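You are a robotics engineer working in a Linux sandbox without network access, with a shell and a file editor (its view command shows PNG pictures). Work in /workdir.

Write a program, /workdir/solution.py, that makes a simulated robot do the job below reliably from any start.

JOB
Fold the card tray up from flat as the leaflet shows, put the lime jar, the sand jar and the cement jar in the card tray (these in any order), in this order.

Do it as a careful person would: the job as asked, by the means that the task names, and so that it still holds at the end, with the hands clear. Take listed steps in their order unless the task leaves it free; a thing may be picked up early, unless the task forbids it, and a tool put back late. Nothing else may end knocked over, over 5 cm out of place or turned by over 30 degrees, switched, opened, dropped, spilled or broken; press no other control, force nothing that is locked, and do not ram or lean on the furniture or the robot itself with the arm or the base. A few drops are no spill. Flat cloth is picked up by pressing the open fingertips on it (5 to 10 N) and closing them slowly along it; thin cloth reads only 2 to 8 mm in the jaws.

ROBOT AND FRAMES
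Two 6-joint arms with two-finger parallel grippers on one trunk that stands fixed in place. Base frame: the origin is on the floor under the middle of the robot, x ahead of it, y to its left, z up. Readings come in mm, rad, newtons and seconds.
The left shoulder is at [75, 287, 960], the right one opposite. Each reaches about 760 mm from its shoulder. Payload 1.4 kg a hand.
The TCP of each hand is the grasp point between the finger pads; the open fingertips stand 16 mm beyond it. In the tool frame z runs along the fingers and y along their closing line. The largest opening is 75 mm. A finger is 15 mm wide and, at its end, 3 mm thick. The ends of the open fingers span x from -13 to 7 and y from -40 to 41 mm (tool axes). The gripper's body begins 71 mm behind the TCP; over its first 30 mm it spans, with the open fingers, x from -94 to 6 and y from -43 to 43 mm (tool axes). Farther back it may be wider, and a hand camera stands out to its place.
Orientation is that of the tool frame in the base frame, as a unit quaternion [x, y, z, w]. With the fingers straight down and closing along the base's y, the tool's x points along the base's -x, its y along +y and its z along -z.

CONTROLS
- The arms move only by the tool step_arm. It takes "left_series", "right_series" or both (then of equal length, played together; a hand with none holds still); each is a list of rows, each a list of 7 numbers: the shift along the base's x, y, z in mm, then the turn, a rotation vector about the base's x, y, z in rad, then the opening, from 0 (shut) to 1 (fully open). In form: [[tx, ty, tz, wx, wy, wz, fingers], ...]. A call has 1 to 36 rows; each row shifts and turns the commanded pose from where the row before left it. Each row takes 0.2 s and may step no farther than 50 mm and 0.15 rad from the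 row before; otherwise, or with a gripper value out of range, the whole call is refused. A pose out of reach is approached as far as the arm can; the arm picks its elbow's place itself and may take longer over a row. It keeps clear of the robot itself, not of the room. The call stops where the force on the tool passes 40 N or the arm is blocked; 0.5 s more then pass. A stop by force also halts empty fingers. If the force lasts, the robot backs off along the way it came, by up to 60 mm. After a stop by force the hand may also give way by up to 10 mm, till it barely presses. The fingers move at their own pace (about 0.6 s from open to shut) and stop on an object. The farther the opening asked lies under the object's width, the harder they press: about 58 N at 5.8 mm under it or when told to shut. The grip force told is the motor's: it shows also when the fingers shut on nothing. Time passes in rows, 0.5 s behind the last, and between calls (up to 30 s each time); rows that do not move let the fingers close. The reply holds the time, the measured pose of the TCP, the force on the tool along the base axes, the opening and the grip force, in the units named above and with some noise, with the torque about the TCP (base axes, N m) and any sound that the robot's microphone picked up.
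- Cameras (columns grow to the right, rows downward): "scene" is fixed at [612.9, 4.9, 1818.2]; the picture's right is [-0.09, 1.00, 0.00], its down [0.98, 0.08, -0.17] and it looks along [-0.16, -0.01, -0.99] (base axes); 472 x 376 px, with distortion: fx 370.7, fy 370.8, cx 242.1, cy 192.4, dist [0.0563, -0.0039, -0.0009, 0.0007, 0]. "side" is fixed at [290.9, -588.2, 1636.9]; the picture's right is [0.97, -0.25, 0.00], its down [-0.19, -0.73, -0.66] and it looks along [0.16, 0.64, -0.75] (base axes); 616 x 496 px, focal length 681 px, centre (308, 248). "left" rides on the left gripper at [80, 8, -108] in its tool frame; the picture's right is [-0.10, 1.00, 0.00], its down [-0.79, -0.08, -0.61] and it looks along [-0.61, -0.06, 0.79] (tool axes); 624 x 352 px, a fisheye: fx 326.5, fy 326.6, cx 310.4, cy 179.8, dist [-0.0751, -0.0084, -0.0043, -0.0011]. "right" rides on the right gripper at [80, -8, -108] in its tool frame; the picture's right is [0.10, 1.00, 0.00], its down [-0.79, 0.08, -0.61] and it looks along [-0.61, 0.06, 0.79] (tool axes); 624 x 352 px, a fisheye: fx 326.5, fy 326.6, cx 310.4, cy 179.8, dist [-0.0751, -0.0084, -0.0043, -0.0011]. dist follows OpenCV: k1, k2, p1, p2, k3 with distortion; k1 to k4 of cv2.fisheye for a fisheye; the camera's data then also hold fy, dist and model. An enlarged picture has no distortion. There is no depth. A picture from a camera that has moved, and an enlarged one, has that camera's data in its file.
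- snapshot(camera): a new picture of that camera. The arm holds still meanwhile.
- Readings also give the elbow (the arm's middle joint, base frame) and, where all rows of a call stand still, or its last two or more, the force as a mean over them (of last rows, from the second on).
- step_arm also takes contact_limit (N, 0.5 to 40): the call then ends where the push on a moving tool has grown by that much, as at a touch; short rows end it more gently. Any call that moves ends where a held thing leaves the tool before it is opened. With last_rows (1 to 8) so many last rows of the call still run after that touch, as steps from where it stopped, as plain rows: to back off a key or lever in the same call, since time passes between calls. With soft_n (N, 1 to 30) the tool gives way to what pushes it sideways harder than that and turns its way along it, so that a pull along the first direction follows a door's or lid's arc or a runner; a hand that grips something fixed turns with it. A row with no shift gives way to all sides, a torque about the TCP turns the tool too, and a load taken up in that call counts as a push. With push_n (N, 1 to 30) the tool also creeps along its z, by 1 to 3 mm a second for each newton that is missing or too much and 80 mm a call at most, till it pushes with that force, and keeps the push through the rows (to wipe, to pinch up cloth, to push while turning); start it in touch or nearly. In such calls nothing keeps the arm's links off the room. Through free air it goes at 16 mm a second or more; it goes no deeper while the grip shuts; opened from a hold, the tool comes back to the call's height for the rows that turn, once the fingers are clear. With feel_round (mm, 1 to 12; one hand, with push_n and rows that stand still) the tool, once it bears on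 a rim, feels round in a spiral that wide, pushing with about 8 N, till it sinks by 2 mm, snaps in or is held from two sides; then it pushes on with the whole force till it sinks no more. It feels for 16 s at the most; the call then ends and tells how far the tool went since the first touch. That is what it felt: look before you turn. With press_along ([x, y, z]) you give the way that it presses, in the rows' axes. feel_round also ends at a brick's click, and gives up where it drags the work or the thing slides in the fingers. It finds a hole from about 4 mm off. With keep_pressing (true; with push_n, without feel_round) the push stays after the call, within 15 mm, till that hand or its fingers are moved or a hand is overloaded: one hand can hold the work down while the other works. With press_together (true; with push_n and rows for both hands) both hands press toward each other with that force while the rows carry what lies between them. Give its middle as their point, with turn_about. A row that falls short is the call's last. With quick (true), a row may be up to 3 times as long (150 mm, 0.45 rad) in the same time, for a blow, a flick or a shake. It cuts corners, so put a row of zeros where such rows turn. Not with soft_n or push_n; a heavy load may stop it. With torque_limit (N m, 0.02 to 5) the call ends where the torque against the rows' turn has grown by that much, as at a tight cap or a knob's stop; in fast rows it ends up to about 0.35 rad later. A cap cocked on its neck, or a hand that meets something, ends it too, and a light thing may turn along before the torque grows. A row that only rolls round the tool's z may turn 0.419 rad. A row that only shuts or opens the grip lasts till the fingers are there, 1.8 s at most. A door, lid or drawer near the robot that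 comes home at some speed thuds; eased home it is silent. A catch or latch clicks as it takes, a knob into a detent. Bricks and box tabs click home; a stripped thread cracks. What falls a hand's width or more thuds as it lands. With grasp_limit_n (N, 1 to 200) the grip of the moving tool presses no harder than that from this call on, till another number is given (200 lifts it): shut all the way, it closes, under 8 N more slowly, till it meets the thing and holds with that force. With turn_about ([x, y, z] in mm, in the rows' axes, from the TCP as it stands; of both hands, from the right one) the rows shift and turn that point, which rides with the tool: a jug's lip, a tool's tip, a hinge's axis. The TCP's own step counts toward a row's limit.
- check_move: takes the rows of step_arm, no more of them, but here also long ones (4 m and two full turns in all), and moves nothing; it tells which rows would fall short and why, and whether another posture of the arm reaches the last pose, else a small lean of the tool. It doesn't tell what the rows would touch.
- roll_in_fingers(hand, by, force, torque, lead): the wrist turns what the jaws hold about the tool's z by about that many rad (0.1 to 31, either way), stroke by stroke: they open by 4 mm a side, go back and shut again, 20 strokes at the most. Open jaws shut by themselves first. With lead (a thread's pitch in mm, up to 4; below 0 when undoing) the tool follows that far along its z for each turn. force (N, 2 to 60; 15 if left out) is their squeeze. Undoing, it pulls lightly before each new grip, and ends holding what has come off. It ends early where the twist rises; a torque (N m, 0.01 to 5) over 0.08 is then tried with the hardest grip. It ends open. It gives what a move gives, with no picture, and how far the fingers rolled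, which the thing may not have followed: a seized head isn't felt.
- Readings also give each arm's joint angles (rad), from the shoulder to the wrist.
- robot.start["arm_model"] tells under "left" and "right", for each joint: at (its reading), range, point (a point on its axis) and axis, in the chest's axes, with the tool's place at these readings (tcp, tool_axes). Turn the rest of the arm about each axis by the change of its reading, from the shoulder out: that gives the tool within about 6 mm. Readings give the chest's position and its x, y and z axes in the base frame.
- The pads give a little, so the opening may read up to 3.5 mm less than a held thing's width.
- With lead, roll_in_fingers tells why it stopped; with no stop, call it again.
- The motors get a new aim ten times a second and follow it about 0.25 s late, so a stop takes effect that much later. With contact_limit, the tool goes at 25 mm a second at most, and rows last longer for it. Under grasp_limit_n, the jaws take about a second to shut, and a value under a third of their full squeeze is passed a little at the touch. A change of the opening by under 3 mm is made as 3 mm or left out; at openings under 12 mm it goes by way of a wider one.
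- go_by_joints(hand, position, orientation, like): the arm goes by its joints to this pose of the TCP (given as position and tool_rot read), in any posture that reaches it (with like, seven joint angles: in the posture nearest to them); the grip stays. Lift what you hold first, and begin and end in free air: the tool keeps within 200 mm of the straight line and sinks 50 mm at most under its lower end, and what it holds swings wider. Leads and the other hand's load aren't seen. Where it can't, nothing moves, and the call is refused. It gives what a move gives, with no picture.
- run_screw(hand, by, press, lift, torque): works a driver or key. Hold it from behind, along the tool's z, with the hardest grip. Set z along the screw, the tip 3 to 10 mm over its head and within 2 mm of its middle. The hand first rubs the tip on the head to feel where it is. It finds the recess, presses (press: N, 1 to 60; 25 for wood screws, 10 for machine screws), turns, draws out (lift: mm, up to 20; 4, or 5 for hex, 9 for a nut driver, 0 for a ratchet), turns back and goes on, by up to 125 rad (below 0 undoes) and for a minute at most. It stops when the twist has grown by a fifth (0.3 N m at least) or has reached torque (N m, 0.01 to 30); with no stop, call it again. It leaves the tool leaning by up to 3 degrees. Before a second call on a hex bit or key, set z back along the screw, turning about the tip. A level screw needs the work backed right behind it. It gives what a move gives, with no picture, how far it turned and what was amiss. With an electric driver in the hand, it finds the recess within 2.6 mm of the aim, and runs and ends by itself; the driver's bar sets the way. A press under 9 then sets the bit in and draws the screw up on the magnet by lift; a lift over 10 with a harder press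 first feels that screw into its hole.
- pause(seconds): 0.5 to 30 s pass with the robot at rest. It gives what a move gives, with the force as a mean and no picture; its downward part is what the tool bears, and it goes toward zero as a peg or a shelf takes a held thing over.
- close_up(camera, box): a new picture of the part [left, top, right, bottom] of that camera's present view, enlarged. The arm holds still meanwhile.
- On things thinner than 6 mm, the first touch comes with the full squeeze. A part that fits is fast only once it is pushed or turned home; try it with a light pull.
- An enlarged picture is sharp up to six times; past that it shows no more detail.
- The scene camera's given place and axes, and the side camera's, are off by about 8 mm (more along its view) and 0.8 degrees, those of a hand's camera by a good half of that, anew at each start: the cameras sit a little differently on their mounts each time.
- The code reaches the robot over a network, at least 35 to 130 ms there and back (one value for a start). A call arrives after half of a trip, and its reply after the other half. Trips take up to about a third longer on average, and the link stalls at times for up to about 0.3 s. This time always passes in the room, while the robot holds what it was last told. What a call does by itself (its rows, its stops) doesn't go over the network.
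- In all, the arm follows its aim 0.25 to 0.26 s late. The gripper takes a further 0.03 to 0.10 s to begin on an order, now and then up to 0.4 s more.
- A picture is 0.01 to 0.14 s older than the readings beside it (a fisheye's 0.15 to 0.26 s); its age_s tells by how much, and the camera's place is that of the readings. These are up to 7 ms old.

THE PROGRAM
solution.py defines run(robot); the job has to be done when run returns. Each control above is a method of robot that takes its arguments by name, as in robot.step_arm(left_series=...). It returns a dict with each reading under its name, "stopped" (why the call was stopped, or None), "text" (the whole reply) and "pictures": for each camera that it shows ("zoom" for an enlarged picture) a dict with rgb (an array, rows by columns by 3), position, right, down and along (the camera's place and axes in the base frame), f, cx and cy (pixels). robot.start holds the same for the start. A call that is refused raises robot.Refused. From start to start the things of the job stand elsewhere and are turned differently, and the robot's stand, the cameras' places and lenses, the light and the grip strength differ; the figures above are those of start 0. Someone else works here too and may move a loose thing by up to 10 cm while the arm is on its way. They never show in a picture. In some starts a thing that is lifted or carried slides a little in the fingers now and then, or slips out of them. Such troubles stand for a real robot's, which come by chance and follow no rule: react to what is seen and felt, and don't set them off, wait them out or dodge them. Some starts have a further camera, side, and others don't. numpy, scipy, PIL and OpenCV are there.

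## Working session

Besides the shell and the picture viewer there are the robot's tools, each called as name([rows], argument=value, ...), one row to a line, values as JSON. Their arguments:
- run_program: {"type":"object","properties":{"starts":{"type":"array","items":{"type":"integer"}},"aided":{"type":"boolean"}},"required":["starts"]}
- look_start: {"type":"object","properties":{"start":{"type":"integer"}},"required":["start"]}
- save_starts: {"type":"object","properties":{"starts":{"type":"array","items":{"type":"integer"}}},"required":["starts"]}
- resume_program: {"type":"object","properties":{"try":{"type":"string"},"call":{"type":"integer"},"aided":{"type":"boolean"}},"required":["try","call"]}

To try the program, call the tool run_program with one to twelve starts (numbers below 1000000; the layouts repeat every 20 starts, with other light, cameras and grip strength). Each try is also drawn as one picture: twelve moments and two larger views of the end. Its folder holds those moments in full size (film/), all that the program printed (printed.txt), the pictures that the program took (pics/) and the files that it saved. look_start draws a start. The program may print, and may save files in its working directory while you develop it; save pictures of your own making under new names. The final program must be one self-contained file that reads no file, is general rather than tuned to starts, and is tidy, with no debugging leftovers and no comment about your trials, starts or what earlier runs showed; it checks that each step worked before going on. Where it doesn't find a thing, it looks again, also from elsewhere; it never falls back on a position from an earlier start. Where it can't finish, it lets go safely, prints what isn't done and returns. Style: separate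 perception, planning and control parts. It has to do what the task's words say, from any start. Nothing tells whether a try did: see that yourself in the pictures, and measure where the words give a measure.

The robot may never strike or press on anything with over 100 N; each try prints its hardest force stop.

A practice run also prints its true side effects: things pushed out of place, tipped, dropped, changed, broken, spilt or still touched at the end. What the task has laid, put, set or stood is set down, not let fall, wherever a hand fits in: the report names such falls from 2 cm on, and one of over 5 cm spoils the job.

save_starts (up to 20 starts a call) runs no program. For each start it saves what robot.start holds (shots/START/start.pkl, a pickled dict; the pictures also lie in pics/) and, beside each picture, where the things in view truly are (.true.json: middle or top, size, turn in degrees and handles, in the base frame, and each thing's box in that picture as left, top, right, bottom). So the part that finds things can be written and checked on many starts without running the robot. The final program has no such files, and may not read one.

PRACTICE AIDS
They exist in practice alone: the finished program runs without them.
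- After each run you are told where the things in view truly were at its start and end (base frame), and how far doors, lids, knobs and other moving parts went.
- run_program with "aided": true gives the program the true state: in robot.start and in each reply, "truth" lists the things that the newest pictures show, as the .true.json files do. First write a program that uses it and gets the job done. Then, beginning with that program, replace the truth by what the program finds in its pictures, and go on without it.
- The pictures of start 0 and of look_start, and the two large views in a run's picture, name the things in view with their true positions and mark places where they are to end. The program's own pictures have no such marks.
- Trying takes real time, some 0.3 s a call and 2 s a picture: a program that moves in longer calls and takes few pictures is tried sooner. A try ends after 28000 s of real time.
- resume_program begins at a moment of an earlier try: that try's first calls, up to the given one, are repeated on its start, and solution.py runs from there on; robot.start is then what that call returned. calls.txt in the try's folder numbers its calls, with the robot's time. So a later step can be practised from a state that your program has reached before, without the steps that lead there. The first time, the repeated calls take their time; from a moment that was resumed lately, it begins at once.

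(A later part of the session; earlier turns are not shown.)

```bash
cd /workdir && cat src/f_job.py src/z_hooks.py; cat dev/o.sh
```

```text
# ======================================================================================
# Control: the job
# ======================================================================================

WALL_ANGLES, EAR_ANGLES, FLAP_ANGLES = range(0, 100, 5), range(-20, 100, 8), range(0, 95, 8)


class Job:
    def __init__(self, robot):
        self.link = Link(robot)
        self.arms = {sv: Arm(self.link, sv) for sv in HAND_AT}
        self.left, self.right = self.arms[1], self.arms[-1]
        self.left.other, self.right.other = self.right, self.left
        self.cameras = Cameras(self.link)
        self.tray = self.bench = None
        self.holder = self.held_frame = None
        self.closed_ends = set()

    def steps(self):
        return [('find the blank', self.find_blank),
                ('calibrate the left arm', self.calibrate, self.left),
                ('calibrate the right arm', self.calibrate, self.right),
                ('survey the table', self.survey),
                ('fold up the back wall', self.fold_wall, 1),
                ('fold up the front wall', self.fold_wall, -1),
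                ('make up the right end', self.make_end, -1),
                ('make up the left end', self.make_end, 1),
                ('put the jars in the tray', self.fill)]

    def attempt(self, title, step, *arguments, tries=4):
        for number in range(tries):
            try:
                if number:
                    self.start_afresh()
                step(*arguments)
                return True
            except Trouble as trouble:
                print(f'{title}: {trouble}')
                self.let_go()
        return False

    def let_go(self):
        """Frees both hands, the one that holds the tray last."""
        for arm in sorted(self.arms.values(), key=lambda arm: arm is self.holder):
            arm.withdraw()
        self.holder = None

    def start_afresh(self):
        self.park()
        if self.tray:
            self.look_from_overhead({name: range(-20, 100, 8) for name in self.tray.folds})

    def park(self):
        for arm in self.arms.values():
            arm.park()

    # ---- looking

    def find_blank(self):
        """Finds the blank, and from its known outline how the scene camera truly sits."""
        self.park()
        tray = search_place(self.cameras.overhead(), Tray(380, 150), span=240, swing=30)
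        view = self.cameras.overhead(tray.x, tray.y, 290)
        given = view.frame
        tray, edges = fit_edges(view, tray, (20, 20, 5), (8, 8, 12, 0.8, 0.8, 0.8), reaches=(10, 5, 3, 3))
        if len(edges.points) < max(100, 0.6 * edges.looked_for):
            raise Trouble('the blank is not seen')
        self.tray, self.cameras.correction = tray, view.frame @ given.inverse()

    def look_from_overhead(self, creases):
        seen = find_tray(self.cameras.overhead(self.tray.x, self.tray.y, 350), self.tray, 160, creases)
        if seen is None:
            raise Trouble('the scene camera does not see the tray')
        self.tray = seen

    def glance(self, arm, creases):
        """Finds the tray with this hand's camera; tells how far it is from where it was."""
        last, seen = self.tray, find_tray(self.cameras.in_hand(arm), self.tray, 112, creases)
        if seen is None:
            raise Trouble(f'the {arm.name} camera does not see the tray')
        self.tray = seen
        return norm(seen.frame.pos - last.frame.pos)

    def look(self, arm, aim, creases):
        """Looks from this aim, and follows the tray if it has been moved."""
        for _ in range(3):
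            arm.hover(self.tray.frame, [aim])
            if self.glance(arm, creases) < 20:
                return
        raise Trouble('the tray does not lie still')

    def calibrate(self, arm):
        """Finds the arm's errors from its camera's views of the flat blank."""
        tray, model, views, sightings = self.tray, arm.model, [], []
        for aim in calibration_aims(model, arm.sv, tray, arm.q):
            try:
                arm.hover(tray.frame, [aim])
            except Trouble:
                continue
            view = self.cameras.in_hand(arm)
            views.append(view)
            view.frame = tray.frame @ search_place(view, tray, 64, 6).frame.inverse() @ view.frame
            _, edges = fit_edges(view, tray, (0, 0, 0), (20, 20, 20, 4, 4, 4), reaches=(20, 12, 6, 3, 3))
            if len(edges.points) >= max(50, 0.7 * edges.looked_for):
                sightings.append(Sighting(view, edges.only(slice(0, None, 3)), arm.joints, arm.heading))
                if len(sightings) in (2, 5):
                    fit_arm(model, tray, sightings)
        arm.park()
        self.look_from_overhead({})
        if len(sightings) < 6 or norm(self.tray.frame.pos - tray.frame.pos) > 2:
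            model.errors = model.USUAL_ERRORS.copy()
            raise Trouble('too few views of the blank lying still')
        fingertips = find_fingertips(views, model)
        misfits = fit_arm(model, tray, sightings, fingertips)
        if misfits.max() > 2.5:
            del sightings[misfits.argmax()]
            if fit_arm(model, tray, sightings, fingertips).max() > 3.5:
                raise Trouble('the views of the blank do not agree')
        if arm is self.left:
            self.centre_on(model, [seen.q for seen in sightings])
        arm.drop_aim()

    def centre_on(self, model, postures):
        """On average an arm knows its hand's place better than the scene camera knows its own."""
        shift = np.mean([model.chain(q)[0].pos - model.true_tool(q).pos for q in postures], 0) * (1, 1, 0)
        model.errors[3, :3] += shift
        self.cameras.correction = Frame(shift) @ self.cameras.correction
        self.tray = replace(self.tray, x=self.tray.x + shift[0], y=self.tray.y + shift[1])

    def find_jars(self):
        """Where the jars stand, by the scene camera; the arms are to be parked."""
        whole, jars = self.cameras.overhead(), {}
        for name in LID_TINTS:
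            place = find_jar(whole, name, (430, -30), 370)
            if place is not None:
                jars[name] = place
        return jars

    def survey(self):
        self.park()
        self.look_from_overhead({})
        jars = self.find_jars()
        if len(jars) < len(LID_TINTS):
            raise Trouble('not all the jars are seen')
        clutter = find_clutter(self.cameras.overhead(), self.tray, jars.values())
        self.bench = Bench(self.tray.x - WALL_HEIGHT, clutter, jars)

    # ---- holding and moving the tray

    def take_wall(self, arm, su, grip):
        """Comes down over a raised long wall and shuts on it."""
        frame, sag = self.tray.frame, su * 24 * cosd(self.tray.fold('wall', su)) * U
        closing = [grip.but(width=62 * share, force=NOTHING, moment=NOTHING).shifted(sag * share)
                   for share in (1, 0.85, 0.7, 0.55, 0.4, 0.25, 0.25, 0)]
        above = closing[0].shifted((75 - grip.tip[2]) * Z)
        arm.hover(frame, [above.shifted(35 * Z), above], grasp_limit_n=NO_GRIP_LIMIT)
        arm.move(frame, [closing[0].shifted(18 * Z)])
        arm.move(frame, closing, step=6, hold=3)
        self.holder, self.held_frame = arm, frame
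        if not 1.2 < arm.width < 6:
            raise Trouble('the wall is not between the fingers')
        self.tray = self.tray.folded({('wall', su): 90.0})

    def carry(self, x, y):
        """The holding hand slides the tray to (x, y) and squares it."""
        grip = self.holder.aim.placed(self.held_frame.inverse()).but(force=NOTHING, moment=NOTHING)
        self.holder.move(self.held_frame, [grip.shifted(Z)])
        self.tray = replace(self.tray, x=x, y=y, yaw=0.0)
        self.held_frame = self.tray.frame
        self.holder.move(self.held_frame, [grip.shifted(Z), grip], step=12, turn_step=0.04)

    def release(self):
        arm, self.holder = self.holder, None
        arm.move(BASE, [arm.aim.but(force=NOTHING, moment=NOTHING)])
        arm.set_jaws(50)
        arm.move(BASE, [arm.aim.shifted(100 * Z)])

    def slide_nearer(self, x, y):
        """Drags the flat blank under both fingertips, till its back wall is well within reach."""
        def aim(height, press=0.0):
            return Aim(np.array([-20, 0, CARD + height]), across(1, 0, 8), 60.0, -press * Z)

        arm = self.left
        for _ in range(3):
            if arm.can_reach(Frame(15 * U) @ self.tray.frame, Pry(1, 0).extremes()):
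                return
            self.look(arm, aim(100), {})
            arm.hover(self.tray.frame, [aim(22), aim(14)])
            arm.move(self.tray.frame, [aim(4), aim(0, 8)], step=5)
            way = np.array([min(x - self.tray.x, 0), y - self.tray.y, 0])
            self.tray = replace(self.tray, x=self.tray.x + way[0], y=y)
            drag = aim(0).but(force=3 * way / (norm(way) + 1) - 8 * Z)
            arm.move(self.tray.frame, [drag, aim(0), aim(12)], step=6)
            self.look(arm, aim(100), {})

    # ---- the long walls

    def fold_wall(self, su):
        arm, wall, height = self.left, ('wall', su), 24
        x, y = self.bench.spot(400, max(self.tray.y, 165), jar_gap=305)
        if su > 0 and self.tray.fold(*wall) < 48:
            self.slide_nearer(x, y)
        self.raise_wall(su)
        self.take_wall(arm, su, wall_grip(su, height))
        self.carry(x, y)
        for top in range(64 if su > 0 else 44, 30, -2):
            if arm.can_reach(self.held_frame, overfold_aims(su, height, top)):
                break
        arm.move(self.held_frame, overfold_aims(su, height, top), turn_step=0.05, hold=12)
        arm.move(self.held_frame, [wall_grip(su, height, top - 25, 3, 0.4), wall_grip(su, height, 0, 1)],
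                 turn_step=0.08)
        self.release()
        self.tray = self.tray.folded({wall: 80.0, ('ear', su, 1): -5.0, ('ear', su, -1): -5.0})
        self.look(arm, look_aim(1), {wall: WALL_ANGLES})
        if self.tray.fold(*wall) < (78 if su > 0 else 62):
            raise Trouble('the wall springs back too far')

    def raise_wall(self, su):
        """Works a long wall up, a little more with each go, till it can be taken from above."""
        arm = self.left
        for _ in range(12):
            self.look(arm, Pry(su, 0).overview(), {('wall', su): WALL_ANGLES} if ('wall', su) in self.tray.folds else {})
            frame, pry = self.tray.frame, Pry(su, self.tray.fold('wall', su))
            if pry.angle > 48:
                return
            arm.hover(frame, [pry.hover(45), pry.hover(14)], step=20, grasp_limit_n=NO_GRIP_LIMIT)
            try:
                arm.move(frame, pry.land(), step=5)
                if pry.angle > 28:
                    self.gather_wall(frame, pry)
                else:
                    self.pry_wall(frame, pry)
            except Trouble as trouble:
                print(f'raising a wall: {trouble}')
                arm.withdraw()
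        raise Trouble('the wall does not come up')

    def pry_wall(self, frame, pry):
        arm = self.left
        arm.move(frame, pry.clamp(), hold=2, grasp_limit_n=16)
        if arm.grip_force > 5:
            arm.move(frame, pry.lift(), turn_step=0.04, hold=10, grasp_limit_n=15)
            arm.move(frame, pry.let_go()[:1], hold=1, grasp_limit_n=NO_GRIP_LIMIT)
            self.tray = self.tray.folded({('wall', pry.su): pry.angle + 13})
        arm.move(frame, pry.let_go()[1:], grasp_limit_n=NO_GRIP_LIMIT)
        pinned_at = frame.inverse()(arm.tool(arm.aim.offset))
        arm.move(frame, [pry.aim(abs(pinned_at[0]), height=9)])

    def gather_wall(self, frame, pry):
        arm, su = self.left, pry.su
        arm.move(frame, pry.gather())
        arm.set_jaws(0, grasp_limit_n=30)
        if not 1.2 < arm.width < 8:
            raise Trouble('the wall slipped from the fingers')
        arm.move(frame, [wall_grip(su, 2, -4, 6), wall_grip(su, 2, 26, 4, 0.6)], turn_step=0.06, hold=5,
                 grasp_limit_n=30)
        loose = wall_grip(su, 2, -8, 3)
        arm.move(frame, [loose], turn_step=0.08)
        loose = loose.but(width=56.0, force=NOTHING).shifted(su * 14 * U + 4 * Z)
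        arm.move(frame, [loose], step=5, hold=1, grasp_limit_n=NO_GRIP_LIMIT)
        arm.move(frame, [loose.shifted(70 * Z)])
        self.tray = self.tray.folded({('wall', su): 60.0})

    # ---- the ends

    def hold_front_wall(self, sv):
        arm = self.arms[-sv]
        if self.holder is not arm:
            self.look(arm, look_aim(-sv), {})
            self.take_wall(arm, -1, hold_aim(sv))

    def make_end(self, sv):
        worker = self.arms[sv]
        x, y = self.bench.spot(350, 130, 332) if sv < 0 else self.bench.spot(390, 60, 200)
        if norm((self.tray.x - x, self.tray.y - y)) > 20:
            self.hold_front_wall(-1)
            self.carry(x, y)
        if self.holder is worker:
            self.release()
            worker.park()
        self.hold_front_wall(sv)
        slack = 0 if self.closed_ends else -6
        self.holder.move(self.held_frame, [hold_aim(sv, slack)])
        self.tray = self.tray.folded({('wall', -1): 90.0 + slack})
        self.look(worker, look_aim(sv), {('ear', su, sv): EAR_ANGLES for su in (1, -1)})
        if self.tray.fold('outer', sv) < 25:
            for su in (1, -1):
                self.fold_ear(su, sv)
            self.raise_flap(sv, slack)
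        self.close_end(sv)

    def close_end(self, sv):
        worker = self.arms[sv]
        self.holder.move(self.held_frame, [hold_aim(sv).but(moment=0.1 * V * (not self.closed_ends))])
        if not self.closed_ends:
            self.stroke(worker, *upright_aims(sv), step=6, hold=3)
        self.tray = self.tray.folded({('wall', 1): 87.0, ('wall', -1): 90.0})
        self.roll_flap(sv)
        self.closed_ends.add(sv)
        worker.park()

    def stroke(self, arm, above, work, retreat, **options):
        arm.hover(self.tray.frame, above)
        arm.move(self.tray.frame, work, **options)
        arm.move(self.tray.frame, retreat, step=18)

    def fold_ear(self, su, sv):
        worker, ear = self.arms[sv], ('ear', su, sv)
        for _ in range(3):
            if self.tray.fold(*ear) > 62:
                return
            self.stroke(worker, *ear_aims(su, sv, self.tray.fold('wall', su)), step=8, hold=8)
            self.tray = self.tray.folded({ear: 78.0})
            self.look(worker, look_aim(sv), {ear: EAR_ANGLES})
        if self.tray.fold(*ear) <= 62:
            raise Trouble('an ear does not stay in')

    def raise_flap(self, sv, slack):
        """The holding hand lifts the tray, so that the other one gets a finger under the flap."""
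        worker, frame, loose = self.arms[sv], self.tray.frame, hold_aim(sv, slack, press=0)
        above, under = scoop_aims(sv)
        self.holder.move(self.held_frame, [loose, loose.shifted(34 * Z)], step=6)
        worker.hover(frame, above)
        worker.move(frame, under, step=4, hold=1)
        self.holder.move(self.held_frame, [loose, hold_aim(sv, slack)], step=6)
        arc, retreat = raise_aims(sv)
        worker.move(frame, arc[:3], step=3)
        worker.move(frame, arc[3:], step=5, hold=5)
        worker.move(frame, retreat, step=15)
        self.tray = self.tray.folded({('outer', sv): 45.0, ('top', sv): 18.0, ('inner', sv): 1.0,
                                      ('ear', 1, sv): 83.0, ('ear', -1, sv): 83.0})
        self.look(worker, look_aim(sv).shifted(25 * Z), {('outer', sv): FLAP_ANGLES})
        if self.tray.fold('outer', sv) < 25:
            raise Trouble('the end flap did not come up')

    def roll_flap(self, sv):
        """Rolls the inner wall down, pinches the end flat and presses its top till the tabs click."""
        worker, frame, clicks = self.arms[sv], self.tray.frame, self.link.clicks
        above, roll = roll_aims(sv, self.tray)
        worker.hover(frame, above)
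        worker.move(frame, roll, step=6)
        middle = 105.5
        for squeeze in (7, 7, 11, 15):
            worker.move(frame, [along(sv, 0, middle, 18, 0, 0.0)], hold=7, grasp_limit_n=22)
            middle = abs(frame.inverse()(worker.tool((-1, 0, 16)))[1])
            worker.set_jaws(0, grasp_limit_n=squeeze)
            worker.move(frame, [along(sv, 0, middle, 10, 0, 0.0, up=-1.4 * squeeze)], step=4, hold=3)
            worker.move(frame, [along(sv, 0, middle, 12, 0, 0.0)])
            if self.link.clicks > clicks:
                break
            worker.move(frame, [along(sv, 0, middle, 20, 0, 18.0)], hold=2)
        worker.move(frame, [along(sv, 0, middle, z, 0, 36.0) for z in (15, 15, 90)], grasp_limit_n=NO_GRIP_LIMIT)
        if self.link.clicks == clicks:
            raise Trouble('the tabs did not click')
        self.tray = self.tray.folded({('outer', sv): 90.0, ('top', sv): 81.0, ('inner', sv): 99.0,
                                      ('ear', 1, sv): 90.0, ('ear', -1, sv): 90.0})

    # ---- the jars

    def fill(self):
        if self.holder:
            self.release()
        self.left.rise()
        for _ in range(len(LID_TINTS) + 1):
            self.right.park()
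            self.left.hover(self.tray.frame, [WATCH_AIM])
            self.look_from_overhead({})
            jars = self.find_jars()
            local = {name: self.tray.frame.inverse()((*place, TABLE))[:2] for name, place in jars.items()}
            outside = [name for name in jars if (np.abs(local[name]) > (50, 85)).any()]
            if not outside:
                break
            name = min(outside, key=lambda name: norm(local[name]))
            self.move_jar(name, jars, free_slot(local.values()))
        if outside or len(jars) < len(LID_TINTS):
            raise Trouble('not all the jars are seen standing in the tray')

    def move_jar(self, name, jars, slot):
        arm = self.right
        grasp, tilt = self.take_jar(name, jars, slot)
        put = jar_aim(slot, CARD, 90, tilt).holding
        try:
            arm.move(TABLE_TOP, [grasp.shifted(CARRYING * Z)], step=15, carrying=True)
            for _ in range(3):
                arm.hover(self.tray.frame, [put.shifted(CARRYING * Z)], step=25, carrying=True)
                if self.glance(self.left, {}) < 8:
                    break
            self.set_jar_down(self.tray.frame, put)
        except Trouble:
            if arm.holds_jar:
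                arm.move(BASE, [arm.aim.holding.shifted((TABLE + grasp.tip[2] + CARRYING - arm.aim.tip[2]) * Z)])
                self.set_jar_down(TABLE_TOP, grasp)
            raise

    def take_jar(self, name, jars, slot):
        """Closes in on the jar by the hand's camera and shuts on it; gives the grasp and its tilt."""
        arm, place, nearing = self.right, jars[name], [75, 36]
        others = [at for other, at in jars.items() if other != name]
        for _ in range(5):
            if len(nearing) == 2:
                roll, tilt = jar_grasp(arm.model, arm.q, place, others, self.tray, slot)
            aim = jar_aim(place, DISH_FLOOR, roll, tilt, nearing.pop(0))
            arm.hover(TABLE_TOP, [aim], grasp_limit_n=NO_GRIP_LIMIT)
            last, place = place, find_jar(self.cameras.in_hand(arm), name, place, 140)
            if place is None:
                raise Trouble(f'the hand does not see the {name} jar')
            if norm(place - last) > (15 if nearing else 6):
                arm.move(TABLE_TOP, [jar_aim(last, DISH_FLOOR, roll, tilt, 75)])
                nearing = [75, 36]
            elif not nearing:
                break
        else:
            raise Trouble(f'the {name} jar does not stand still')
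        grasp = jar_aim(place, DISH_FLOOR, roll, tilt)
        arm.move(TABLE_TOP, [jar_aim(place, DISH_FLOOR, roll, tilt, 36), grasp], step=10)
        arm.move(TABLE_TOP, [grasp.but(width=width) for width in (58, 50, 40)] + [grasp.holding], hold=2)
        if not arm.holds_jar:
            raise Trouble(f'the {name} jar is not between the fingers')
        return grasp.holding, tilt

    def set_jar_down(self, frame, aim):
        arm = self.right
        arm.hover(frame, [aim.shifted(CARRYING * Z)], step=25, carrying=True)
        arm.move(frame, [aim.shifted(18 * Z)], step=15, carrying=True)
        arm.move(frame, [aim.shifted(-3 * Z)], step=4, hold=1, carrying=True)
        arm.set_jaws(64)
        arm.move(frame, [aim.but(width=64.0, grip=None).shifted(70 * Z)], step=20)


def run(robot):
    job = Job(robot)
    steps = job.steps()
    for number, step in enumerate(steps):
        if not job.attempt(*step):
            print('Not done:', '; '.join(title for title, *_ in steps[number:]))
            return
    print('The tray is folded and holds the three jars.')


# ---------------- development hooks
import pickle, glob, traceback, sys, time
DEV=dict(out=None,T={},seen=set(),gauge=None,job=None,n=0,looks=[],ck={},cheat=CHEAT)
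SHORT={('wall',-1):('F','front wall'),('wall',1):('B','back wall')}
for _sv,_s in((-1,'right'),(1,'left')):
    for _su,_t in((-1,'front'),(1,'back')): SHORT['ear',_su,_sv]=(_s[0]+_t[0]+'e',f'{_s} {_t} ear')
    for _k,_t in(('outer','outer wall'),('top','wall top'),('inner','inner wall')): SHORT[_k,_sv]=(_s[0]+_k[0],f'{_s} {_t}')
def say(*a): __builtins__['print'](*a,file=DEV['out'],flush=True) if isinstance(__builtins__,dict) else __builtins__.print(*a,file=DEV['out'],flush=True)
def print(*a): say('##',DEV['n'],*[str(x)[:170] for x in a])
def true_folds(): return {k:DEV['T']['card tray '+n]['now'] for k,(s,n) in SHORT.items() if 'card tray '+n in DEV['T']}
def true_tray():
    t=DEV['T'].get('card tray')
    if not t: return None
    f=Frame.on_table(*t['centre'][:2],t['yaw']+90)
    if DEV['gauge']: f=DEV['gauge']@f
    return Tray(f.pos[0],f.pos[1],np.degrees(np.arctan2(f.rot[1,0],f.rot[0,0])),true_folds())
def fstr(f,mark=False): return ' '.join(f"{SHORT[k][0]}={f[k]:.0f}{'?' if mark and 'card tray '+SHORT[k][1] not in DEV['seen'] else ''}" for k in SHORT if abs(f.get(k,0))>=2.5)
I=lambda x: str(np.round(x).astype(int).tolist()).replace(' ','')
_call=Link.call
def call(self,control,**k):
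    r=_call(self,control,**k); DEV['n']+=1
    for t in r.get('truth',[]): DEV['T'][t['name']]=t
    DEV['seen']={t['name'] for t in r.get('truth',[])}
    for l in r['text'].split('\n'):
        if l.startswith('heard') or 'out of reach' in l: say('  !',DEV['n'],l[:200])
    if r['stopped']: say('  ! STOP',DEV['n'],r['stopped'][:110])
    if r.get('pictures'): DEV['pic']=list(r['pictures'].values())[-1]
    return r
Link.call=call
_play=Arm.play
def play(self,rows,**k):
    try: _play(self,rows,**k)
    finally:
        f=sys._getframe(1)
        while f.f_code.co_name in('move','hover','set_jaws','stroke','park','press_again','play','rise'): f=f.f_back
        j=DEV['job']; fr=j.tray.frame if j.tray else BASE; inv=fr.inverse(); a=self.aim.placed(inv); m=inv(self.tool(self.aim.offset)); t=true_tray()
        if f.f_code.co_name not in('calibrate','look','withdraw','find_blank','survey','fill','start_afresh'):
            say(' .',DEV['n'],f.f_code.co_name,self.name[0],I(m),'d'+I(m-a.tip),'F'+I(-inv.rot@self.link.readings[self.name+'_ft_force']),f'w{self.width:.1f}/{self.grip_force:.0f}',
                *(['| tray',I([*inv(t.frame.pos)[:2],t.yaw-j.tray.yaw,DEV['T']['card tray']['tilt']]),fstr(t.folds,True)] if t and j.tray else []))
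Arm.play=play
_find=find_tray
def find_tray(view,tray,span,creases):
    t=true_tray(); f0=view.frame; r=_find(view,tray,span,creases)
    DEV['looks'].append(dict(n=DEV['n'],pic=DEV['pic'],frame=(f0.pos,f0.rot),prior=vars(tray),span=span,creases=creases,true=vars(t) if t else None,seen=DEV['seen'],got=vars(r) if r else None))
    say('L',DEV['n'],'None' if r is None else f"{I([r.x,r.y,r.yaw])} {fstr(r.folds)}",*([] if not t else ['| err',np.round([r.x-t.x,r.y-t.y,r.yaw-t.yaw],1) if r else I([t.x,t.y,t.yaw]),fstr(t.folds,True)]))
    if DEV['cheat'] and t:
        r=r if r and np.hypot(r.x-t.x,r.y-t.y)<6 else t
        return r.folded({k:v for k,v in t.folds.items() if 'card tray '+SHORT[k][1] in DEV['seen']})
    return r
_fit=fit_arm
def fit_arm(model,tray,s,tips=None):
    r=_fit(model,tray,s,tips)
    if tips is not None:
        pickle.dump(dict(model={k:(v.pos,v.rot) if isinstance(v,Frame) else v for k,v in vars(model).items()},tray=vars(tray),true=DEV['T'].get('card tray'),tips=tips,lens=[getattr(s[0].view,k) for k in('model','dist','focal','centre')],
            s=[(vars(x.edges),x.q,x.heading) for x in s]),open('cal_%s.pkl'%('l' if model.points[0,1]>0 else 'r'),'wb'))
    if tips is not None: say('cal',len(s),np.round(r,1),'tips',len(tips[0]),'zero',np.round(model.errors[0],1),'mount',np.round(model.errors[1],1),'sh',np.round(model.errors[3],1))
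    return r
_jar=find_jar
def find_jar(view,name,near,span):
    r=_jar(view,name,near,span); t=DEV['T'].get(name+' jar')
    if span<300 or r is None: say('J',DEV['n'],name,r if r is None else I(r),'' if not t or r is None or not DEV['gauge'] else np.round(r-DEV['gauge'](t['centre'])[:2],1))
    return r
key=lambda r: np.r_[r['t'],r['left_position'],r['right_position']]
def mark(name):
    f=getattr(Job,name)
    def g(self,*a):
        say('=',DEV['n'],name,*a); DEV['ck'][DEV['n']]=(key(self.link.readings),pack(self,(DEV['i'],name,a))); return f(self,*a)
    setattr(Job,name,g)
mark('close_end')
def run(robot):
    DEV['out']=open('out.txt','w'); np.set_printoptions(linewidth=200,suppress=True); first=0
    if robot.start['t']>0:
        best=min(((np.abs(k-key(robot.start)).max(),b) for f in glob.glob('/workdir/runs/*/ck.pkl') for k,b in pickle.load(open(f,'rb')).values()),key=lambda x:x[0])
        say('resumed',best[0]); job,first,dev=unpack(best[1],robot); DEV.update(dev)
    else: job=Job(robot)
    DEV['job']=job
    for t in robot.start.get('truth',[]): DEV['T'][t['name']]=t
    try:
        if 'EXP' in globals(): EXP(job); first=99
        if isinstance(first,tuple):
            DEV['i'],name,a=first; first=DEV['i']+1
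            try: getattr(job,name)(*a)
            except Trouble as e: print(e); job.let_go(); first=DEV['i'] if TRIES['tries']>1 else 99; job.start_afresh()
        for i,step in enumerate(job.steps()):
            if i<first: continue
            DEV['i']=i
            say('==',DEV['n'],step[0],'t',job.link.readings['t'])
            if i>=4: DEV['ck'][DEV['n']]=(key(job.link.readings),pack(job,i))
            if i>=STOP_AT: break
            ok=job.attempt(*step,**TRIES)
            if i in(0,1) and 'card tray' in DEV['T']:
                DEV['gauge']=None; DEV['gauge']=job.tray.frame@true_tray().frame.inverse(); say('gauge',np.round(job.tray.frame.pos-DEV['T']['card tray']['centre'],1))
            if i==3 and ok: say('spots',*[I(job.bench.spot(*a)) for a in((400,job.tray.y,305),(350,130,332),(390,60,200))],{k:I(v) for k,v in job.bench.jars.items()})
            if not ok: say('FAILED',step[0]); break
        else: say('DONE',DEV['n'],job.link.readings['t'])
    except Exception: say('CRASH',traceback.format_exc()[-900:])
    pickle.dump(DEV['looks'],open('looks.pkl','wb')); pickle.dump(DEV['ck'],open('ck.pkl','wb'))
def pack(job,i):
    import io
    class P(pickle.Pickler):
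        def persistent_id(s,o): return 'robot' if o is job.link.robot else ('cls',o.__name__) if isinstance(o,type) and globals().get(o.__name__) is o and o.__module__==Job.__module__ else None
    b=io.BytesIO(); P(b).dump((job,i,{k:DEV[k] for k in('T','gauge','n')})); return b.getvalue()
def unpack(b,robot):
    import io
    class Q(pickle.Unpickler):
        def persistent_load(s,p): return robot if p=='robot' else globals()[p[1]]
    return Q(io.BytesIO(b)).load()
#!/bin/bash
# o.sh RUN : events, stops, and looks that were off
for d in /workdir/runs/$1*; do echo "-- $(basename $d)"; python3 - $d <<'P'
import sys,re
o=[]
for l in open(sys.argv[1]+'/out.txt'):
    l=l.rstrip()
    if l.startswith('=='): w=l.split(); o.append(f'[{w[1]} {w[-4]} {w[-3]}]')
    elif l.startswith('L') :
        m=re.match(r'L (\d+) (\S+) ?(.*?) ?\| err \[(.*?)\] ?(.*)',l)
        if not m: 
            if 'None' in l: o.append('\n'+l[:150]+'\n')
            continue
        if m[2]=='None': o.append('\n'+l[:150]+'\n'); continue
        e=[float(x) for x in m[4].split()]; g=dict(x.split('=') for x in m[3].split()); t=dict(x.split('=') for x in m[5].split())
        bad=[f"{k}={g.get(k,0)}/{t.get(k,0)}" for k in {*g,*t} if not t.get(k,'0').endswith('?') and abs(int(g.get(k,0))-int(t.get(k,0)))>(4 if k in'FB' else 14)]
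        if max(map(abs,e[:2]))>5.5 or abs(e[2])>1.5 or bad: o.append(f'L{m[1]} {e} {" ".join(bad)};')
    elif l.startswith('  ! STOP'): o.append('STOP'+l.split()[2]+(' glide' if 'left the' in l else ' blocked' if 'block' in l else ' force' if 'force' in l else l[12:80])+';')
    elif l.startswith('  !'): o.append(l[3:60]+';')
    elif l.startswith('J'):
        m=re.search(r'\] \[(.*)\]',l)
        if 'None' in l or m and max(abs(float(x)) for x in m[1].split())>5: o.append(l+';')
    elif l.startswith('##'): o.append('\n'+l[:110]+'\n')
    elif l.startswith(('spots','DONE','FAILED')): o.append(l.split('{')[0])
    elif not l.startswith((' .','cal','gauge','=','resumed')): o.append('\n'+l)
print(' '.join(o).replace('\n \n','\n'))
P
done
```

```bash
cd /workdir && bash dev/o.sh 065; sed -n '/== .* front wall/,$p' runs/065_start0/out.txt | cut -c1-190 | head -70
```

```text
-- 065_start0
[0 the blank] [6 left arm] [48 right arm] [93 the table] spots [400,135] [357,162] [390,60]  [100 back wall] [168 front wall] STOP212 force; 
## 212 raising a wall: stopped in row 1 (left hand): the force on the tool passed its limit at 40 N (the readi
 STOP237 force; 
## 237 fold up the front wall: stopped in row 22 (left hand): the force on the tool passed its limit at 40 N (
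## 241 fold up the front wall: the left arm does not reach that far
## 245 fold up the front wall: the left arm does not reach that far
 FAILED fold up the front wall
-- 065_start11
[0 the blank] [6 left arm] [53 right arm] [92 the table] spots [411,134] [411,130] [411,60]  [99 back wall] 
## 172 raising a wall: the left arm does not reach that far
## 180 fold up the back wall: the left arm does not reach that far
## 228 raising a wall: the left arm does not reach that far
 [252 front wall] STOP295 force; 
## 295 raising a wall: stopped in row 3 (left hand): the force on the tool passed its limit at 40 N (the readi
 [329 right end]  393 heard: click, click; [399 left end] L447 [-2.5, -2.4, -0.1] li=15/0;  454 heard: click, click; [461 the tray] L471 [-0.1, 0.4, 0.4] rt=65/80 F=85/90; J 478 lime [613,-121] [ 5.2 -1.9]; 
## 480 put the jars in the tray: the right arm does not reach that far
 L520 [0.3, 0.2, 0.3] rt=65/80; J 527 sand [634,-202] [ 6.2 -3.7]; L533 [-2.2, -3.6, 0.1] rt=65/80; L546 [-0.7, 0.3, 0.3] rt=64/80; J 551 cement [654,-271] [7.6 6.2]; J 555 cement None; 
## 555 put the jars in the tray: the hand does not see the cement jar
 L564 [-0.2, -0.5, 0.3] rt=59/80; L567 [0.3, -1.1, 0.4] rt=58/80 F=85/90 lt=64/80; J 571 cement None; 
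## 571 put the jars in the tray: the hand does not see the cement jar
 FAILED put the jars in the tray
-- 065_start14
[0 the blank] [7 left arm] [47 right arm] [92 the table] spots [400,84] [350,130] [390,60]  [99 back wall] [185 front wall] STOP228 force; 
## 228 raising a wall: stopped in row 1 (left hand): the force on the tool passed its limit at 40 N (the readi
 STOP239 force; 
## 239 raising a wall: stopped in row 1 (left hand): the force on the tool passed its limit at 40 N (the readi
 STOP250 force; 
## 250 raising a wall: stopped in row 1 (left hand): the force on the tool passed its limit at 40 N (the readi
 STOP261 force; 
## 261 raising a wall: stopped in row 1 (left hand): the force on the tool passed its limit at 40 N (the readi
 [294 right end]  365 heard: click, click; [371 left end] L419 [-1.3, -4.4, -0.4] li=15/0; STOP424 glide;  438 heard: click, click; [444 the tray] L495 [-0.1, -0.3, -0.1] rt=65/80; L509 [-0.1, -0.4, -0.0] rt=65/80; L522 [0.5, 0.2, 0.1] rt=65/80; L535 [-0.0, 0.1, -0.1] rt=65/80; DONE 536 861.9
== 168 fold up the front wall t 227.6
L 171 [405,162,1] B=86 rbe=-20 lbe=-18 | err [0.1 0.2 0.7] B=86 rbe=-19 lbe=-19
 . 172 raise_wall l [-59,2,16] d[0,2,-1] F[2,-2,-2] w71.9/0 | tray [0,0,-1,0] B=86 rbe=-19 lbe=-19
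 . 174 raise_wall l [-60,-4,4] d[-1,-4,1] F[-1,1,-18] w72.2/1 | tray [0,0,-1,0] B=86 rbe=-19 lbe=-19
 . 175 pry_wall l [-65,-3,4] d[2,-3,1] F[-1,2,-16] w62.3/12 | tray [-1,0,-1,0] B=86 rbe=-19 lbe=-19
 . 176 pry_wall l [-62,1,4] d[5,1,1] F[1,0,-16] w53.1/0 | tray [0,0,-1,0] F=11 B=86 rbe=-19 lbe=-19
 . 177 pry_wall l [-64,-1,5] d[3,-1,2] F[-3,1,-6] w69.6/0 | tray [0,0,-1,0] F=11 B=86 rbe=-19 lbe=-19
 . 178 pry_wall l [-63,-2,5] d[4,-2,2] F[-1,1,-4] w69.9/0 | tray [0,0,-1,0] F=11 B=86 rbe=-19 lbe=-19
 . 179 pry_wall l [-62,0,13] d[1,0,1] F[-1,0,2] w69.9/0 | tray [0,0,-1,0] F=11 B=86 rbe=-19 lbe=-19
L 183 [405,162,1] F=9 B=86 rbe=-20 lbe=-18 | err [0.  0.3 0.9] F=11 B=86 rbe=-19 lbe=-19
 . 184 raise_wall l [-60,2,14] d[-1,2,-3] F[0,1,-2] w69.9/0 | tray [0,0,-1,0] F=11 B=86 rbe=-19 lbe=-19
 . 186 raise_wall l [-61,-1,3] d[-2,-1,0] F[0,3,-15] w69.9/1 | tray [0,0,-1,0] F=11 B=86 rbe=-19 lbe=-19
 . 187 pry_wall l [-68,-2,4] d[-1,-2,1] F[-1,2,-14] w55.1/14 | tray [-1,0,-1,0] F=11 B=86 rbe=-19 lbe=-19
 . 189 pry_wall l [-67,2,6] d[0,2,3] F[3,-1,-13] w52.8/10 | tray [-1,0,-1,0] F=53 B=86 rbe=-19 lbe=-19
 . 190 pry_wall l [-68,2,5] d[-1,2,2] F[3,-2,-5] w69.6/0 | tray [-1,0,-1,0] F=26 B=86 rbe=-19 lbe=-19
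 . 191 pry_wall l [-66,0,6] d[1,0,3] F[-2,2,-3] w69.6/0 | tray [-1,0,-1,0] F=26 B=86 rbe=-19 lbe=-19
 . 192 pry_wall l [-66,2,13] d[0,2,1] F[0,-1,0] w69.6/0 | tray [-1,0,-1,0] F=26 B=86 rbe=-19 lbe=-19
L 195 [404,161,1] F=23 B=86 rbe=-21 lbe=-18 | err [ 0.2 -0.4  0.7] F=26 B=86 rbe=-19 lbe=-19
 . 196 raise_wall l [-60,0,16] d[-1,0,-1] F[-1,-1,-2] w69.6/0 | tray [0,0,-1,0] F=26 B=86 rbe=-19 lbe=-19
 . 198 raise_wall l [-61,0,4] d[-2,0,1] F[0,0,-14] w69.9/1 | tray [0,0,-1,0] F=26 B=86 rbe=-19 lbe=-19
 . 199 pry_wall l [-69,0,4] d[-2,0,1] F[1,0,-14] w49.3/14 | tray [-2,0,-1,0] F=26 B=86 rbe=-19 lbe=-19
 . 201 pry_wall l [-66,3,7] d[1,3,4] F[1,1,-14] w42.3/10 | tray [-2,0,-1,0] F=72 B=86 rbe=-19 lbe=-19
 . 202 pry_wall l [-64,1,5] d[3,1,2] F[-2,1,-4] w69.6/0 | tray [0,-1,-1,0] F=38 B=86 rbe=-19 lbe=-19
 . 203 pry_wall l [-64,-1,5] d[3,-1,2] F[-2,1,-3] w69.6/0 | tray [0,-1,-1,0] F=37 B=86 rbe=-19 lbe=-19
 . 204 pry_wall l [-63,2,13] d[1,2,1] F[-1,0,2] w69.6/0 | tray [0,-1,-1,0] F=37 B=86 rbe=-19 lbe=-19
L 207 [405,162,1] F=36 B=86 rbe=-20 lbe=-18 | err [1.3 0.7 0.7] F=37 B=86 rbe=-19 lbe=-19
 . 208 raise_wall l [-59,0,18] d[0,0,1] F[-2,1,-2] w69.6/0 | tray [-1,-1,-1,0] F=37 B=86 rbe=-19 lbe=-19
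 . 210 raise_wall l [-59,-2,4] d[0,-2,1] F[1,0,-14] w69.9/0 | tray [-1,-1,-1,0] F=37 B=86 rbe=-19 lbe=-19
 . 211 gather_wall l [-64,-1,4] d[-2,-1,1] F[3,2,-13] w52.2/10 | tray [-5,-1,-1,0] F=37 B=85 rbe=-19 lbe=-19
  ! STOP 212 stopped in row 1 (left hand): the force on the tool passed its limit at 40 N (the readings are from after the 
 . 212 gather_wall l [-89,0,3] d[0,0,0] F[0,-1,-3] w50.5/0 | tray [-6,-1,-1,0] F=38 B=85 rbe=-19 lbe=-19
## 212 raising a wall: stopped in row 1 (left hand): the force on the tool passed its limit at 40 N (the readings are from after the stop); the commanded pose is now the measure
L 218 [400,162,1] F=37 B=86 rbe=-20 lbe=-18 | err [1.  0.9 0.9] F=38 B=85 rbe=-19 lbe=-19
 . 219 raise_wall l [-60,0,17] d[-1,0,0] F[0,0,-1] w70.5/0 | tray [-1,-1,-1,0] F=38 B=85 rbe=-19 lbe=-19
 . 221 raise_wall l [-61,-1,4] d[-2,-1,1] F[0,0,-14] w70.8/0 | tray [-1,-1,-1,0] F=38 B=85 rbe=-19 lbe=-19
 . 222 gather_wall l [-64,0,4] d[-2,0,1] F[3,1,-14] w50.2/0 | tray [-5,-2,-1,0] F=38 B=85 rbe=-19 lbe=-19
 . 223 gather_wall l [-76,-3,4] d[11,-3,3] F[-1,1,-13] w2.3/30 | tray [-12,-2,0,0] F=83 B=85 rbe=-19 lbe=-19
 . 224 gather_wall l [-70,1,14] d[-4,1,11] F[5,-1,-12] w2.6/32 | tray [-6,-2,0,5] F=108 B=85 rbe=-19 lbe=-19
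 . 225 gather_wall l [-71,1,5] d[-4,1,2] F[-1,2,-5] w2.3/30 | tray [-7,-1,0,0] F=82 B=85 rbe=-19 lbe=-19
 . 226 gather_wall l [-79,1,9] d[2,1,2] F[-1,1,2] w55.7/0 | tray [-3,0,0,0] F=58 B=85 rbe=-19 lbe=-19
 . 227 gather_wall l [-78,-1,79] d[2,-1,1] F[-2,1,1] w55.7/0 | tray [-3,0,0,0] F=58 B=85 rbe=-19 lbe=-19
L 230 [398,164,1] F=58 B=86 rbe=-20 lbe=-18 | err [ 0.9  2.2 -0. ] F=58 B=85 rbe=-19 lbe=-19
 . 231 take_wall l [-78,-1,74] d[1,-1,-1] F[3,-3,-1] w61.5/0 | tray [-1,-2,0,0] F=58 B=85 rbe=-19 lbe=-19
 . 233 take_wall l [-80,0,43] d[-1,0,0] F[-1,0,-1] w61.5/0 | tray [-1,-2,0,0] F=58 B=85 rbe=-19 lbe=-19
 . 234 take_wall l [-60,0,31] d[6,0,5] F[2,0,-3] w2.0/58 | tray [5,-2,-1,0] F=89 B=85 rbe=-19 lbe=-19
 . 235 carry l [-61,1,31] d[6,1,5] F[2,0,-1] w2.0/58 | tray [5,-2,-1,0] F=89 B=85 rbe=-19 lbe=-19
 . 236 carry l [-61,0,31] d[6,0,6] F[0,2,-5] w2.0/58 | tray [4,-3,0,0] F=89 B=85 rbe=-19 lbe=-19
  ! STOP 237 stopped in row 22 (left hand): the force on the tool passed its limit at 40 N (the readings are from after the
 . 237 fold_wall l [-47,-3,24] d[0,0,0] F[2,1,-6] w2.0/58 | tray [-1,-2,3,0] F=130 B=85 rbe=-19 lbe=-19
## 237 fold up the front wall: stopped in row 22 (left hand): the force on the tool passed its limit at 40 N (the readings are from after the stop); the commanded pose is now th
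## 241 fold up the front wall: the left arm does not reach that far
## 245 fold up the front wall: the left arm does not reach that far
FAILED fold up the front wall
```

```bash
cd /workdir && ls runs/065_start0 runs/065_start0/* | head -40; sed -n '205,246p' runs/065_start0/calls.txt | cut -c1-260; cat runs/065_start0/printed.txt | tail -5
```

```text
runs/065_start0/cal_l.pkl
runs/065_start0/cal_r.pkl
runs/065_start0/calls.txt
runs/065_start0/ck.pkl
runs/065_start0/film.png
runs/065_start0/looks.pkl
runs/065_start0/out.txt
runs/065_start0/printed.txt
runs/065_start0/solution.py

runs/065_start0:
cal_l.pkl
cal_r.pkl
calls.txt
ck.pkl
film
film.png
looks.pkl
out.txt
pics
printed.txt
solution.py

runs/065_start0/film:
00_0s.png
01_16s.png
02_35s.png
03_61s.png
04_84s.png
05_100s.png
06_123s.png
07_147s.png
08_193s.png
09_245s.png
10_291s.png
11_363s.png

runs/065_start0/pics:
000_left.json
000_left.png
205 297.2 s step_arm
206 298.3 s pause
207 298.4 s snapshot
208 300.3 s step_arm
209 301.4 s pause
210 303.4 s step_arm
211 304.9 s step_arm
212 305.8 s step_arm
213 307.4 s step_arm
214 309.3 s step_arm
215 310.4 s pause
216 311.4 s step_arm
217 312.4 s pause
218 312.5 s snapshot
219 314.4 s step_arm
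220 315.5 s pause
221 317.5 s step_arm
222 319.1 s step_arm
223 322.4 s step_arm
224 326.4 s step_arm
225 328.6 s step_arm
226 330.0 s step_arm
227 331.0 s step_arm
228 332.2 s step_arm
229 333.2 s pause
230 333.3 s snapshot
231 334.7 s step_arm
232 335.8 s pause
233 336.6 s step_arm
234 339.7 s step_arm
235 340.5 s step_arm
236 341.5 s step_arm
237 346.3 s step_arm
238 347.7 s step_arm
239 349.1 s step_arm
240 350.5 s step_arm
241 351.9 s step_arm
242 353.4 s step_arm
243 354.8 s step_arm
244 356.2 s step_arm
245 357.6 s step_arm
246 359.0 s step_arm
```

```bash
cd /workdir && grep -h -B2 "STOP.*force" runs/06[0-5]*/out.txt | cut -c1-150 | grep -v '^--' | tail -60
```

```text
 . 175 raise_wall l [-62,0,6] d[-3,0,3] F[-1,0,-25] w69.1/0 | tray [-3,-2,0,0] F=34 B=86 rbe=-20 lbe=-20
  ! STOP 176 stopped in row 4 (left hand): the force on the tool passed its limit at 40 N (the readings are from after the 
 . 183 raise_wall l [-59,0,17] d[0,0,0] F[0,-1,-1] w70.3/0 | tray [-2,0,0,0] F=34 B=85 rbe=-20 lbe=-20
 . 184 raise_wall l [-62,-2,6] d[-3,-2,3] F[-6,3,-23] w69.6/0 | tray [-2,0,0,0] F=34 B=85 rbe=-20 lbe=-20
  ! STOP 185 stopped in row 4 (left hand): the force on the tool passed its limit at 40 N (the readings are from after the 
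## 73 fold up the back wall: the left arm does not reach that far
  ! 75 left hand out of reach, approached as far as the arm can: row 2 (row 2: the arm can't take that pose from this posture; short by 7.0 mm and 0.0
  ! STOP 75 stopped in row 3 (left hand): the force on the tool passed its limit at 40 N (the readings are from after the 
  ! 76 left hand out of reach, approached as far as the arm can: row 3 (row 3: the arm can't take that pose from this posture; short by 11.0 mm and 0.
  ! STOP 76 stopped in row 4 (left hand): the force on the tool passed its limit at 40 N (the readings are from after the 
  ! 77 left hand out of reach, approached as far as the arm can: row 3 (row 3: the arm can't take that pose from this posture; short by 11.0 mm and 0.
  ! STOP 77 stopped in row 3 (left hand): the force on the tool passed its limit at 40 N (the readings are from after the 
  ! 78 left hand out of reach, approached as far as the arm can: row 3 (row 3: the arm can't take that pose from this posture; short by 11.0 mm and 0.
  ! STOP 78 stopped in row 3 (left hand): the force on the tool passed its limit at 40 N (the readings are from after the 
  ! 79 left hand out of reach, approached as far as the arm can: row 3 (row 3: the arm can't take that pose from this posture; short by 9.0 mm and 0.0
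  ! STOP 79 stopped in row 4 (left hand): the force on the tool passed its limit at 40 N (the readings are from after the 
  ! 80 left hand out of reach, approached as far as the arm can: row 3 (row 3: the arm can't take that pose from this posture; short by 11.0 mm and 0.
  ! STOP 80 stopped in row 3 (left hand): the force on the tool passed its limit at 40 N (the readings are from after the 
  ! 81 left hand out of reach, approached as far as the arm can: row 3 (row 3: the arm can't take that pose from this posture; short by 7.0 mm and 0.0
  ! STOP 81 stopped in row 4 (left hand): the force on the tool passed its limit at 40 N (the readings are from after the 
  ! 82 left hand out of reach, approached as far as the arm can: row 4 (row 4: the arm can't take that pose from this posture; short by 11.0 mm and 0.
  ! STOP 82 stopped in row 4 (left hand): the force on the tool passed its limit at 40 N (the readings are from after the 
## 83 fold up the back wall: the left arm does not reach that far
  ! 85 left hand out of reach, approached as far as the arm can: row 3 (row 3: the arm can't take that pose from this posture; short by 11.0 mm and 0.
  ! STOP 85 stopped in row 3 (left hand): the force on the tool passed its limit at 40 N (the readings are from after the 
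  ! 86 left hand out of reach, approached as far as the arm can: row 4 (row 4: the arm can't take that pose from this posture; short by 11.0 mm and 0.
  ! STOP 86 stopped in row 4 (left hand): the force on the tool passed its limit at 40 N (the readings are from after the 
  ! 87 left hand out of reach, approached as far as the arm can: row 3 (row 3: the arm can't take that pose from this posture; short by 8.0 mm and 0.0
  ! STOP 87 stopped in row 3 (left hand): the force on the tool passed its limit at 40 N (the readings are from after the 
  ! 88 left hand out of reach, approached as far as the arm can: row 4 (row 4: the arm can't take that pose from this posture; short by 11.0 mm and 0.
  ! STOP 88 stopped in row 4 (left hand): the force on the tool passed its limit at 40 N (the readings are from after the 
  ! 89 left hand out of reach, approached as far as the arm can: row 3 (row 3: the arm can't take that pose from this posture; short by 4.0 mm and 0.0
  ! STOP 89 stopped in row 4 (left hand): the force on the tool passed its limit at 40 N (the readings are from after the 
  ! 90 left hand out of reach, approached as far as the arm can: row 3 (row 3: the arm can't take that pose from this posture; short by 4.0 mm and 0.0
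  ! STOP 90 stopped in row 4 (left hand): the force on the tool passed its limit at 40 N (the readings are from after the 
  ! 91 left hand out of reach, approached as far as the arm can: row 3 (row 3: the arm can't take that pose from this posture; short by 8.0 mm and 0.0
  ! STOP 91 stopped in row 4 (left hand): the force on the tool passed its limit at 40 N (the readings are from after the 
  ! 92 left hand out of reach, approached as far as the arm can: row 3 (row 3: the arm can't take that pose from this posture; short by 9.0 mm and 0.0
  ! STOP 92 stopped in row 4 (left hand): the force on the tool passed its limit at 40 N (the readings are from after the 
 . 210 raise_wall l [-59,-2,4] d[0,-2,1] F[1,0,-14] w69.9/0 | tray [-1,-1,-1,0] F=37 B=86 rbe=-19 lbe=-19
 . 211 gather_wall l [-64,-1,4] d[-2,-1,1] F[3,2,-13] w52.2/10 | tray [-5,-1,-1,0] F=37 B=85 rbe=-19 lbe=-19
  ! STOP 212 stopped in row 1 (left hand): the force on the tool passed its limit at 40 N (the readings are from after the 
 . 235 carry l [-61,1,31] d[6,1,5] F[2,0,-1] w2.0/58 | tray [5,-2,-1,0] F=89 B=85 rbe=-19 lbe=-19
 . 236 carry l [-61,0,31] d[6,0,6] F[0,2,-5] w2.0/58 | tray [4,-3,0,0] F=89 B=85 rbe=-19 lbe=-19
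  ! STOP 237 stopped in row 22 (left hand): the force on the tool passed its limit at 40 N (the readings are from after the
 . 292 raise_wall l [-62,0,20] d[-3,0,3] F[-1,0,-1] w69.6/0 | tray [2,-2,0,0] F=32 B=85 rbe=-18 lbe=-18
 . 294 raise_wall l [-58,-2,4] d[1,-2,1] F[1,-1,-16] w69.4/0 | tray [2,-2,0,0] F=32 B=85 rbe=-18 lbe=-18
  ! STOP 295 stopped in row 3 (left hand): the force on the tool passed its limit at 40 N (the readings are from after the 
 . 226 raise_wall l [-59,-2,6] d[0,-2,3] F[-4,2,-16] w69.8/0 | tray [1,-1,0,0] F=38 B=86 rbe=-20 lbe=-20
 . 227 gather_wall l [-67,0,5] d[-5,0,2] F[3,1,-16] w54.4/0 | tray [-2,-1,-1,0] F=37 B=86 rbe=-20 lbe=-20
  ! STOP 228 stopped in row 1 (left hand): the force on the tool passed its limit at 40 N (the readings are from after the 
 . 237 raise_wall l [-59,-2,7] d[0,-2,4] F[-3,0,-16] w69.1/0 | tray [2,-2,-1,0] F=38 B=86 rbe=-20 lbe=-20
 . 238 gather_wall l [-67,0,5] d[-5,0,2] F[3,1,-15] w49.7/0 | tray [-2,-2,0,0] F=36 B=86 rbe=-20 lbe=-20
  ! STOP 239 stopped in row 1 (left hand): the force on the tool passed its limit at 40 N (the readings are from after the 
 . 248 raise_wall l [-60,-2,6] d[-1,-2,3] F[-4,0,-18] w69.5/0 | tray [2,-2,1,0] F=38 B=86 rbe=-20 lbe=-20
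 . 249 gather_wall l [-68,-1,5] d[-6,-1,2] F[4,1,-16] w50.0/0 | tray [-2,-1,0,0] F=37 B=86 rbe=-20 lbe=-20
  ! STOP 250 stopped in row 1 (left hand): the force on the tool passed its limit at 40 N (the readings are from after the 
 . 259 raise_wall l [-59,-2,7] d[0,-2,4] F[-2,0,-17] w69.1/0 | tray [2,-1,0,0] F=38 B=85 rbe=-20 lbe=-20
 . 260 gather_wall l [-68,0,5] d[-6,0,2] F[3,2,-16] w50.0/0 | tray [-2,-1,0,0] F=37 B=85 rbe=-20 lbe=-20
  ! STOP 261 stopped in row 1 (left hand): the force on the tool passed its limit at 40 N (the readings are from after the 
```

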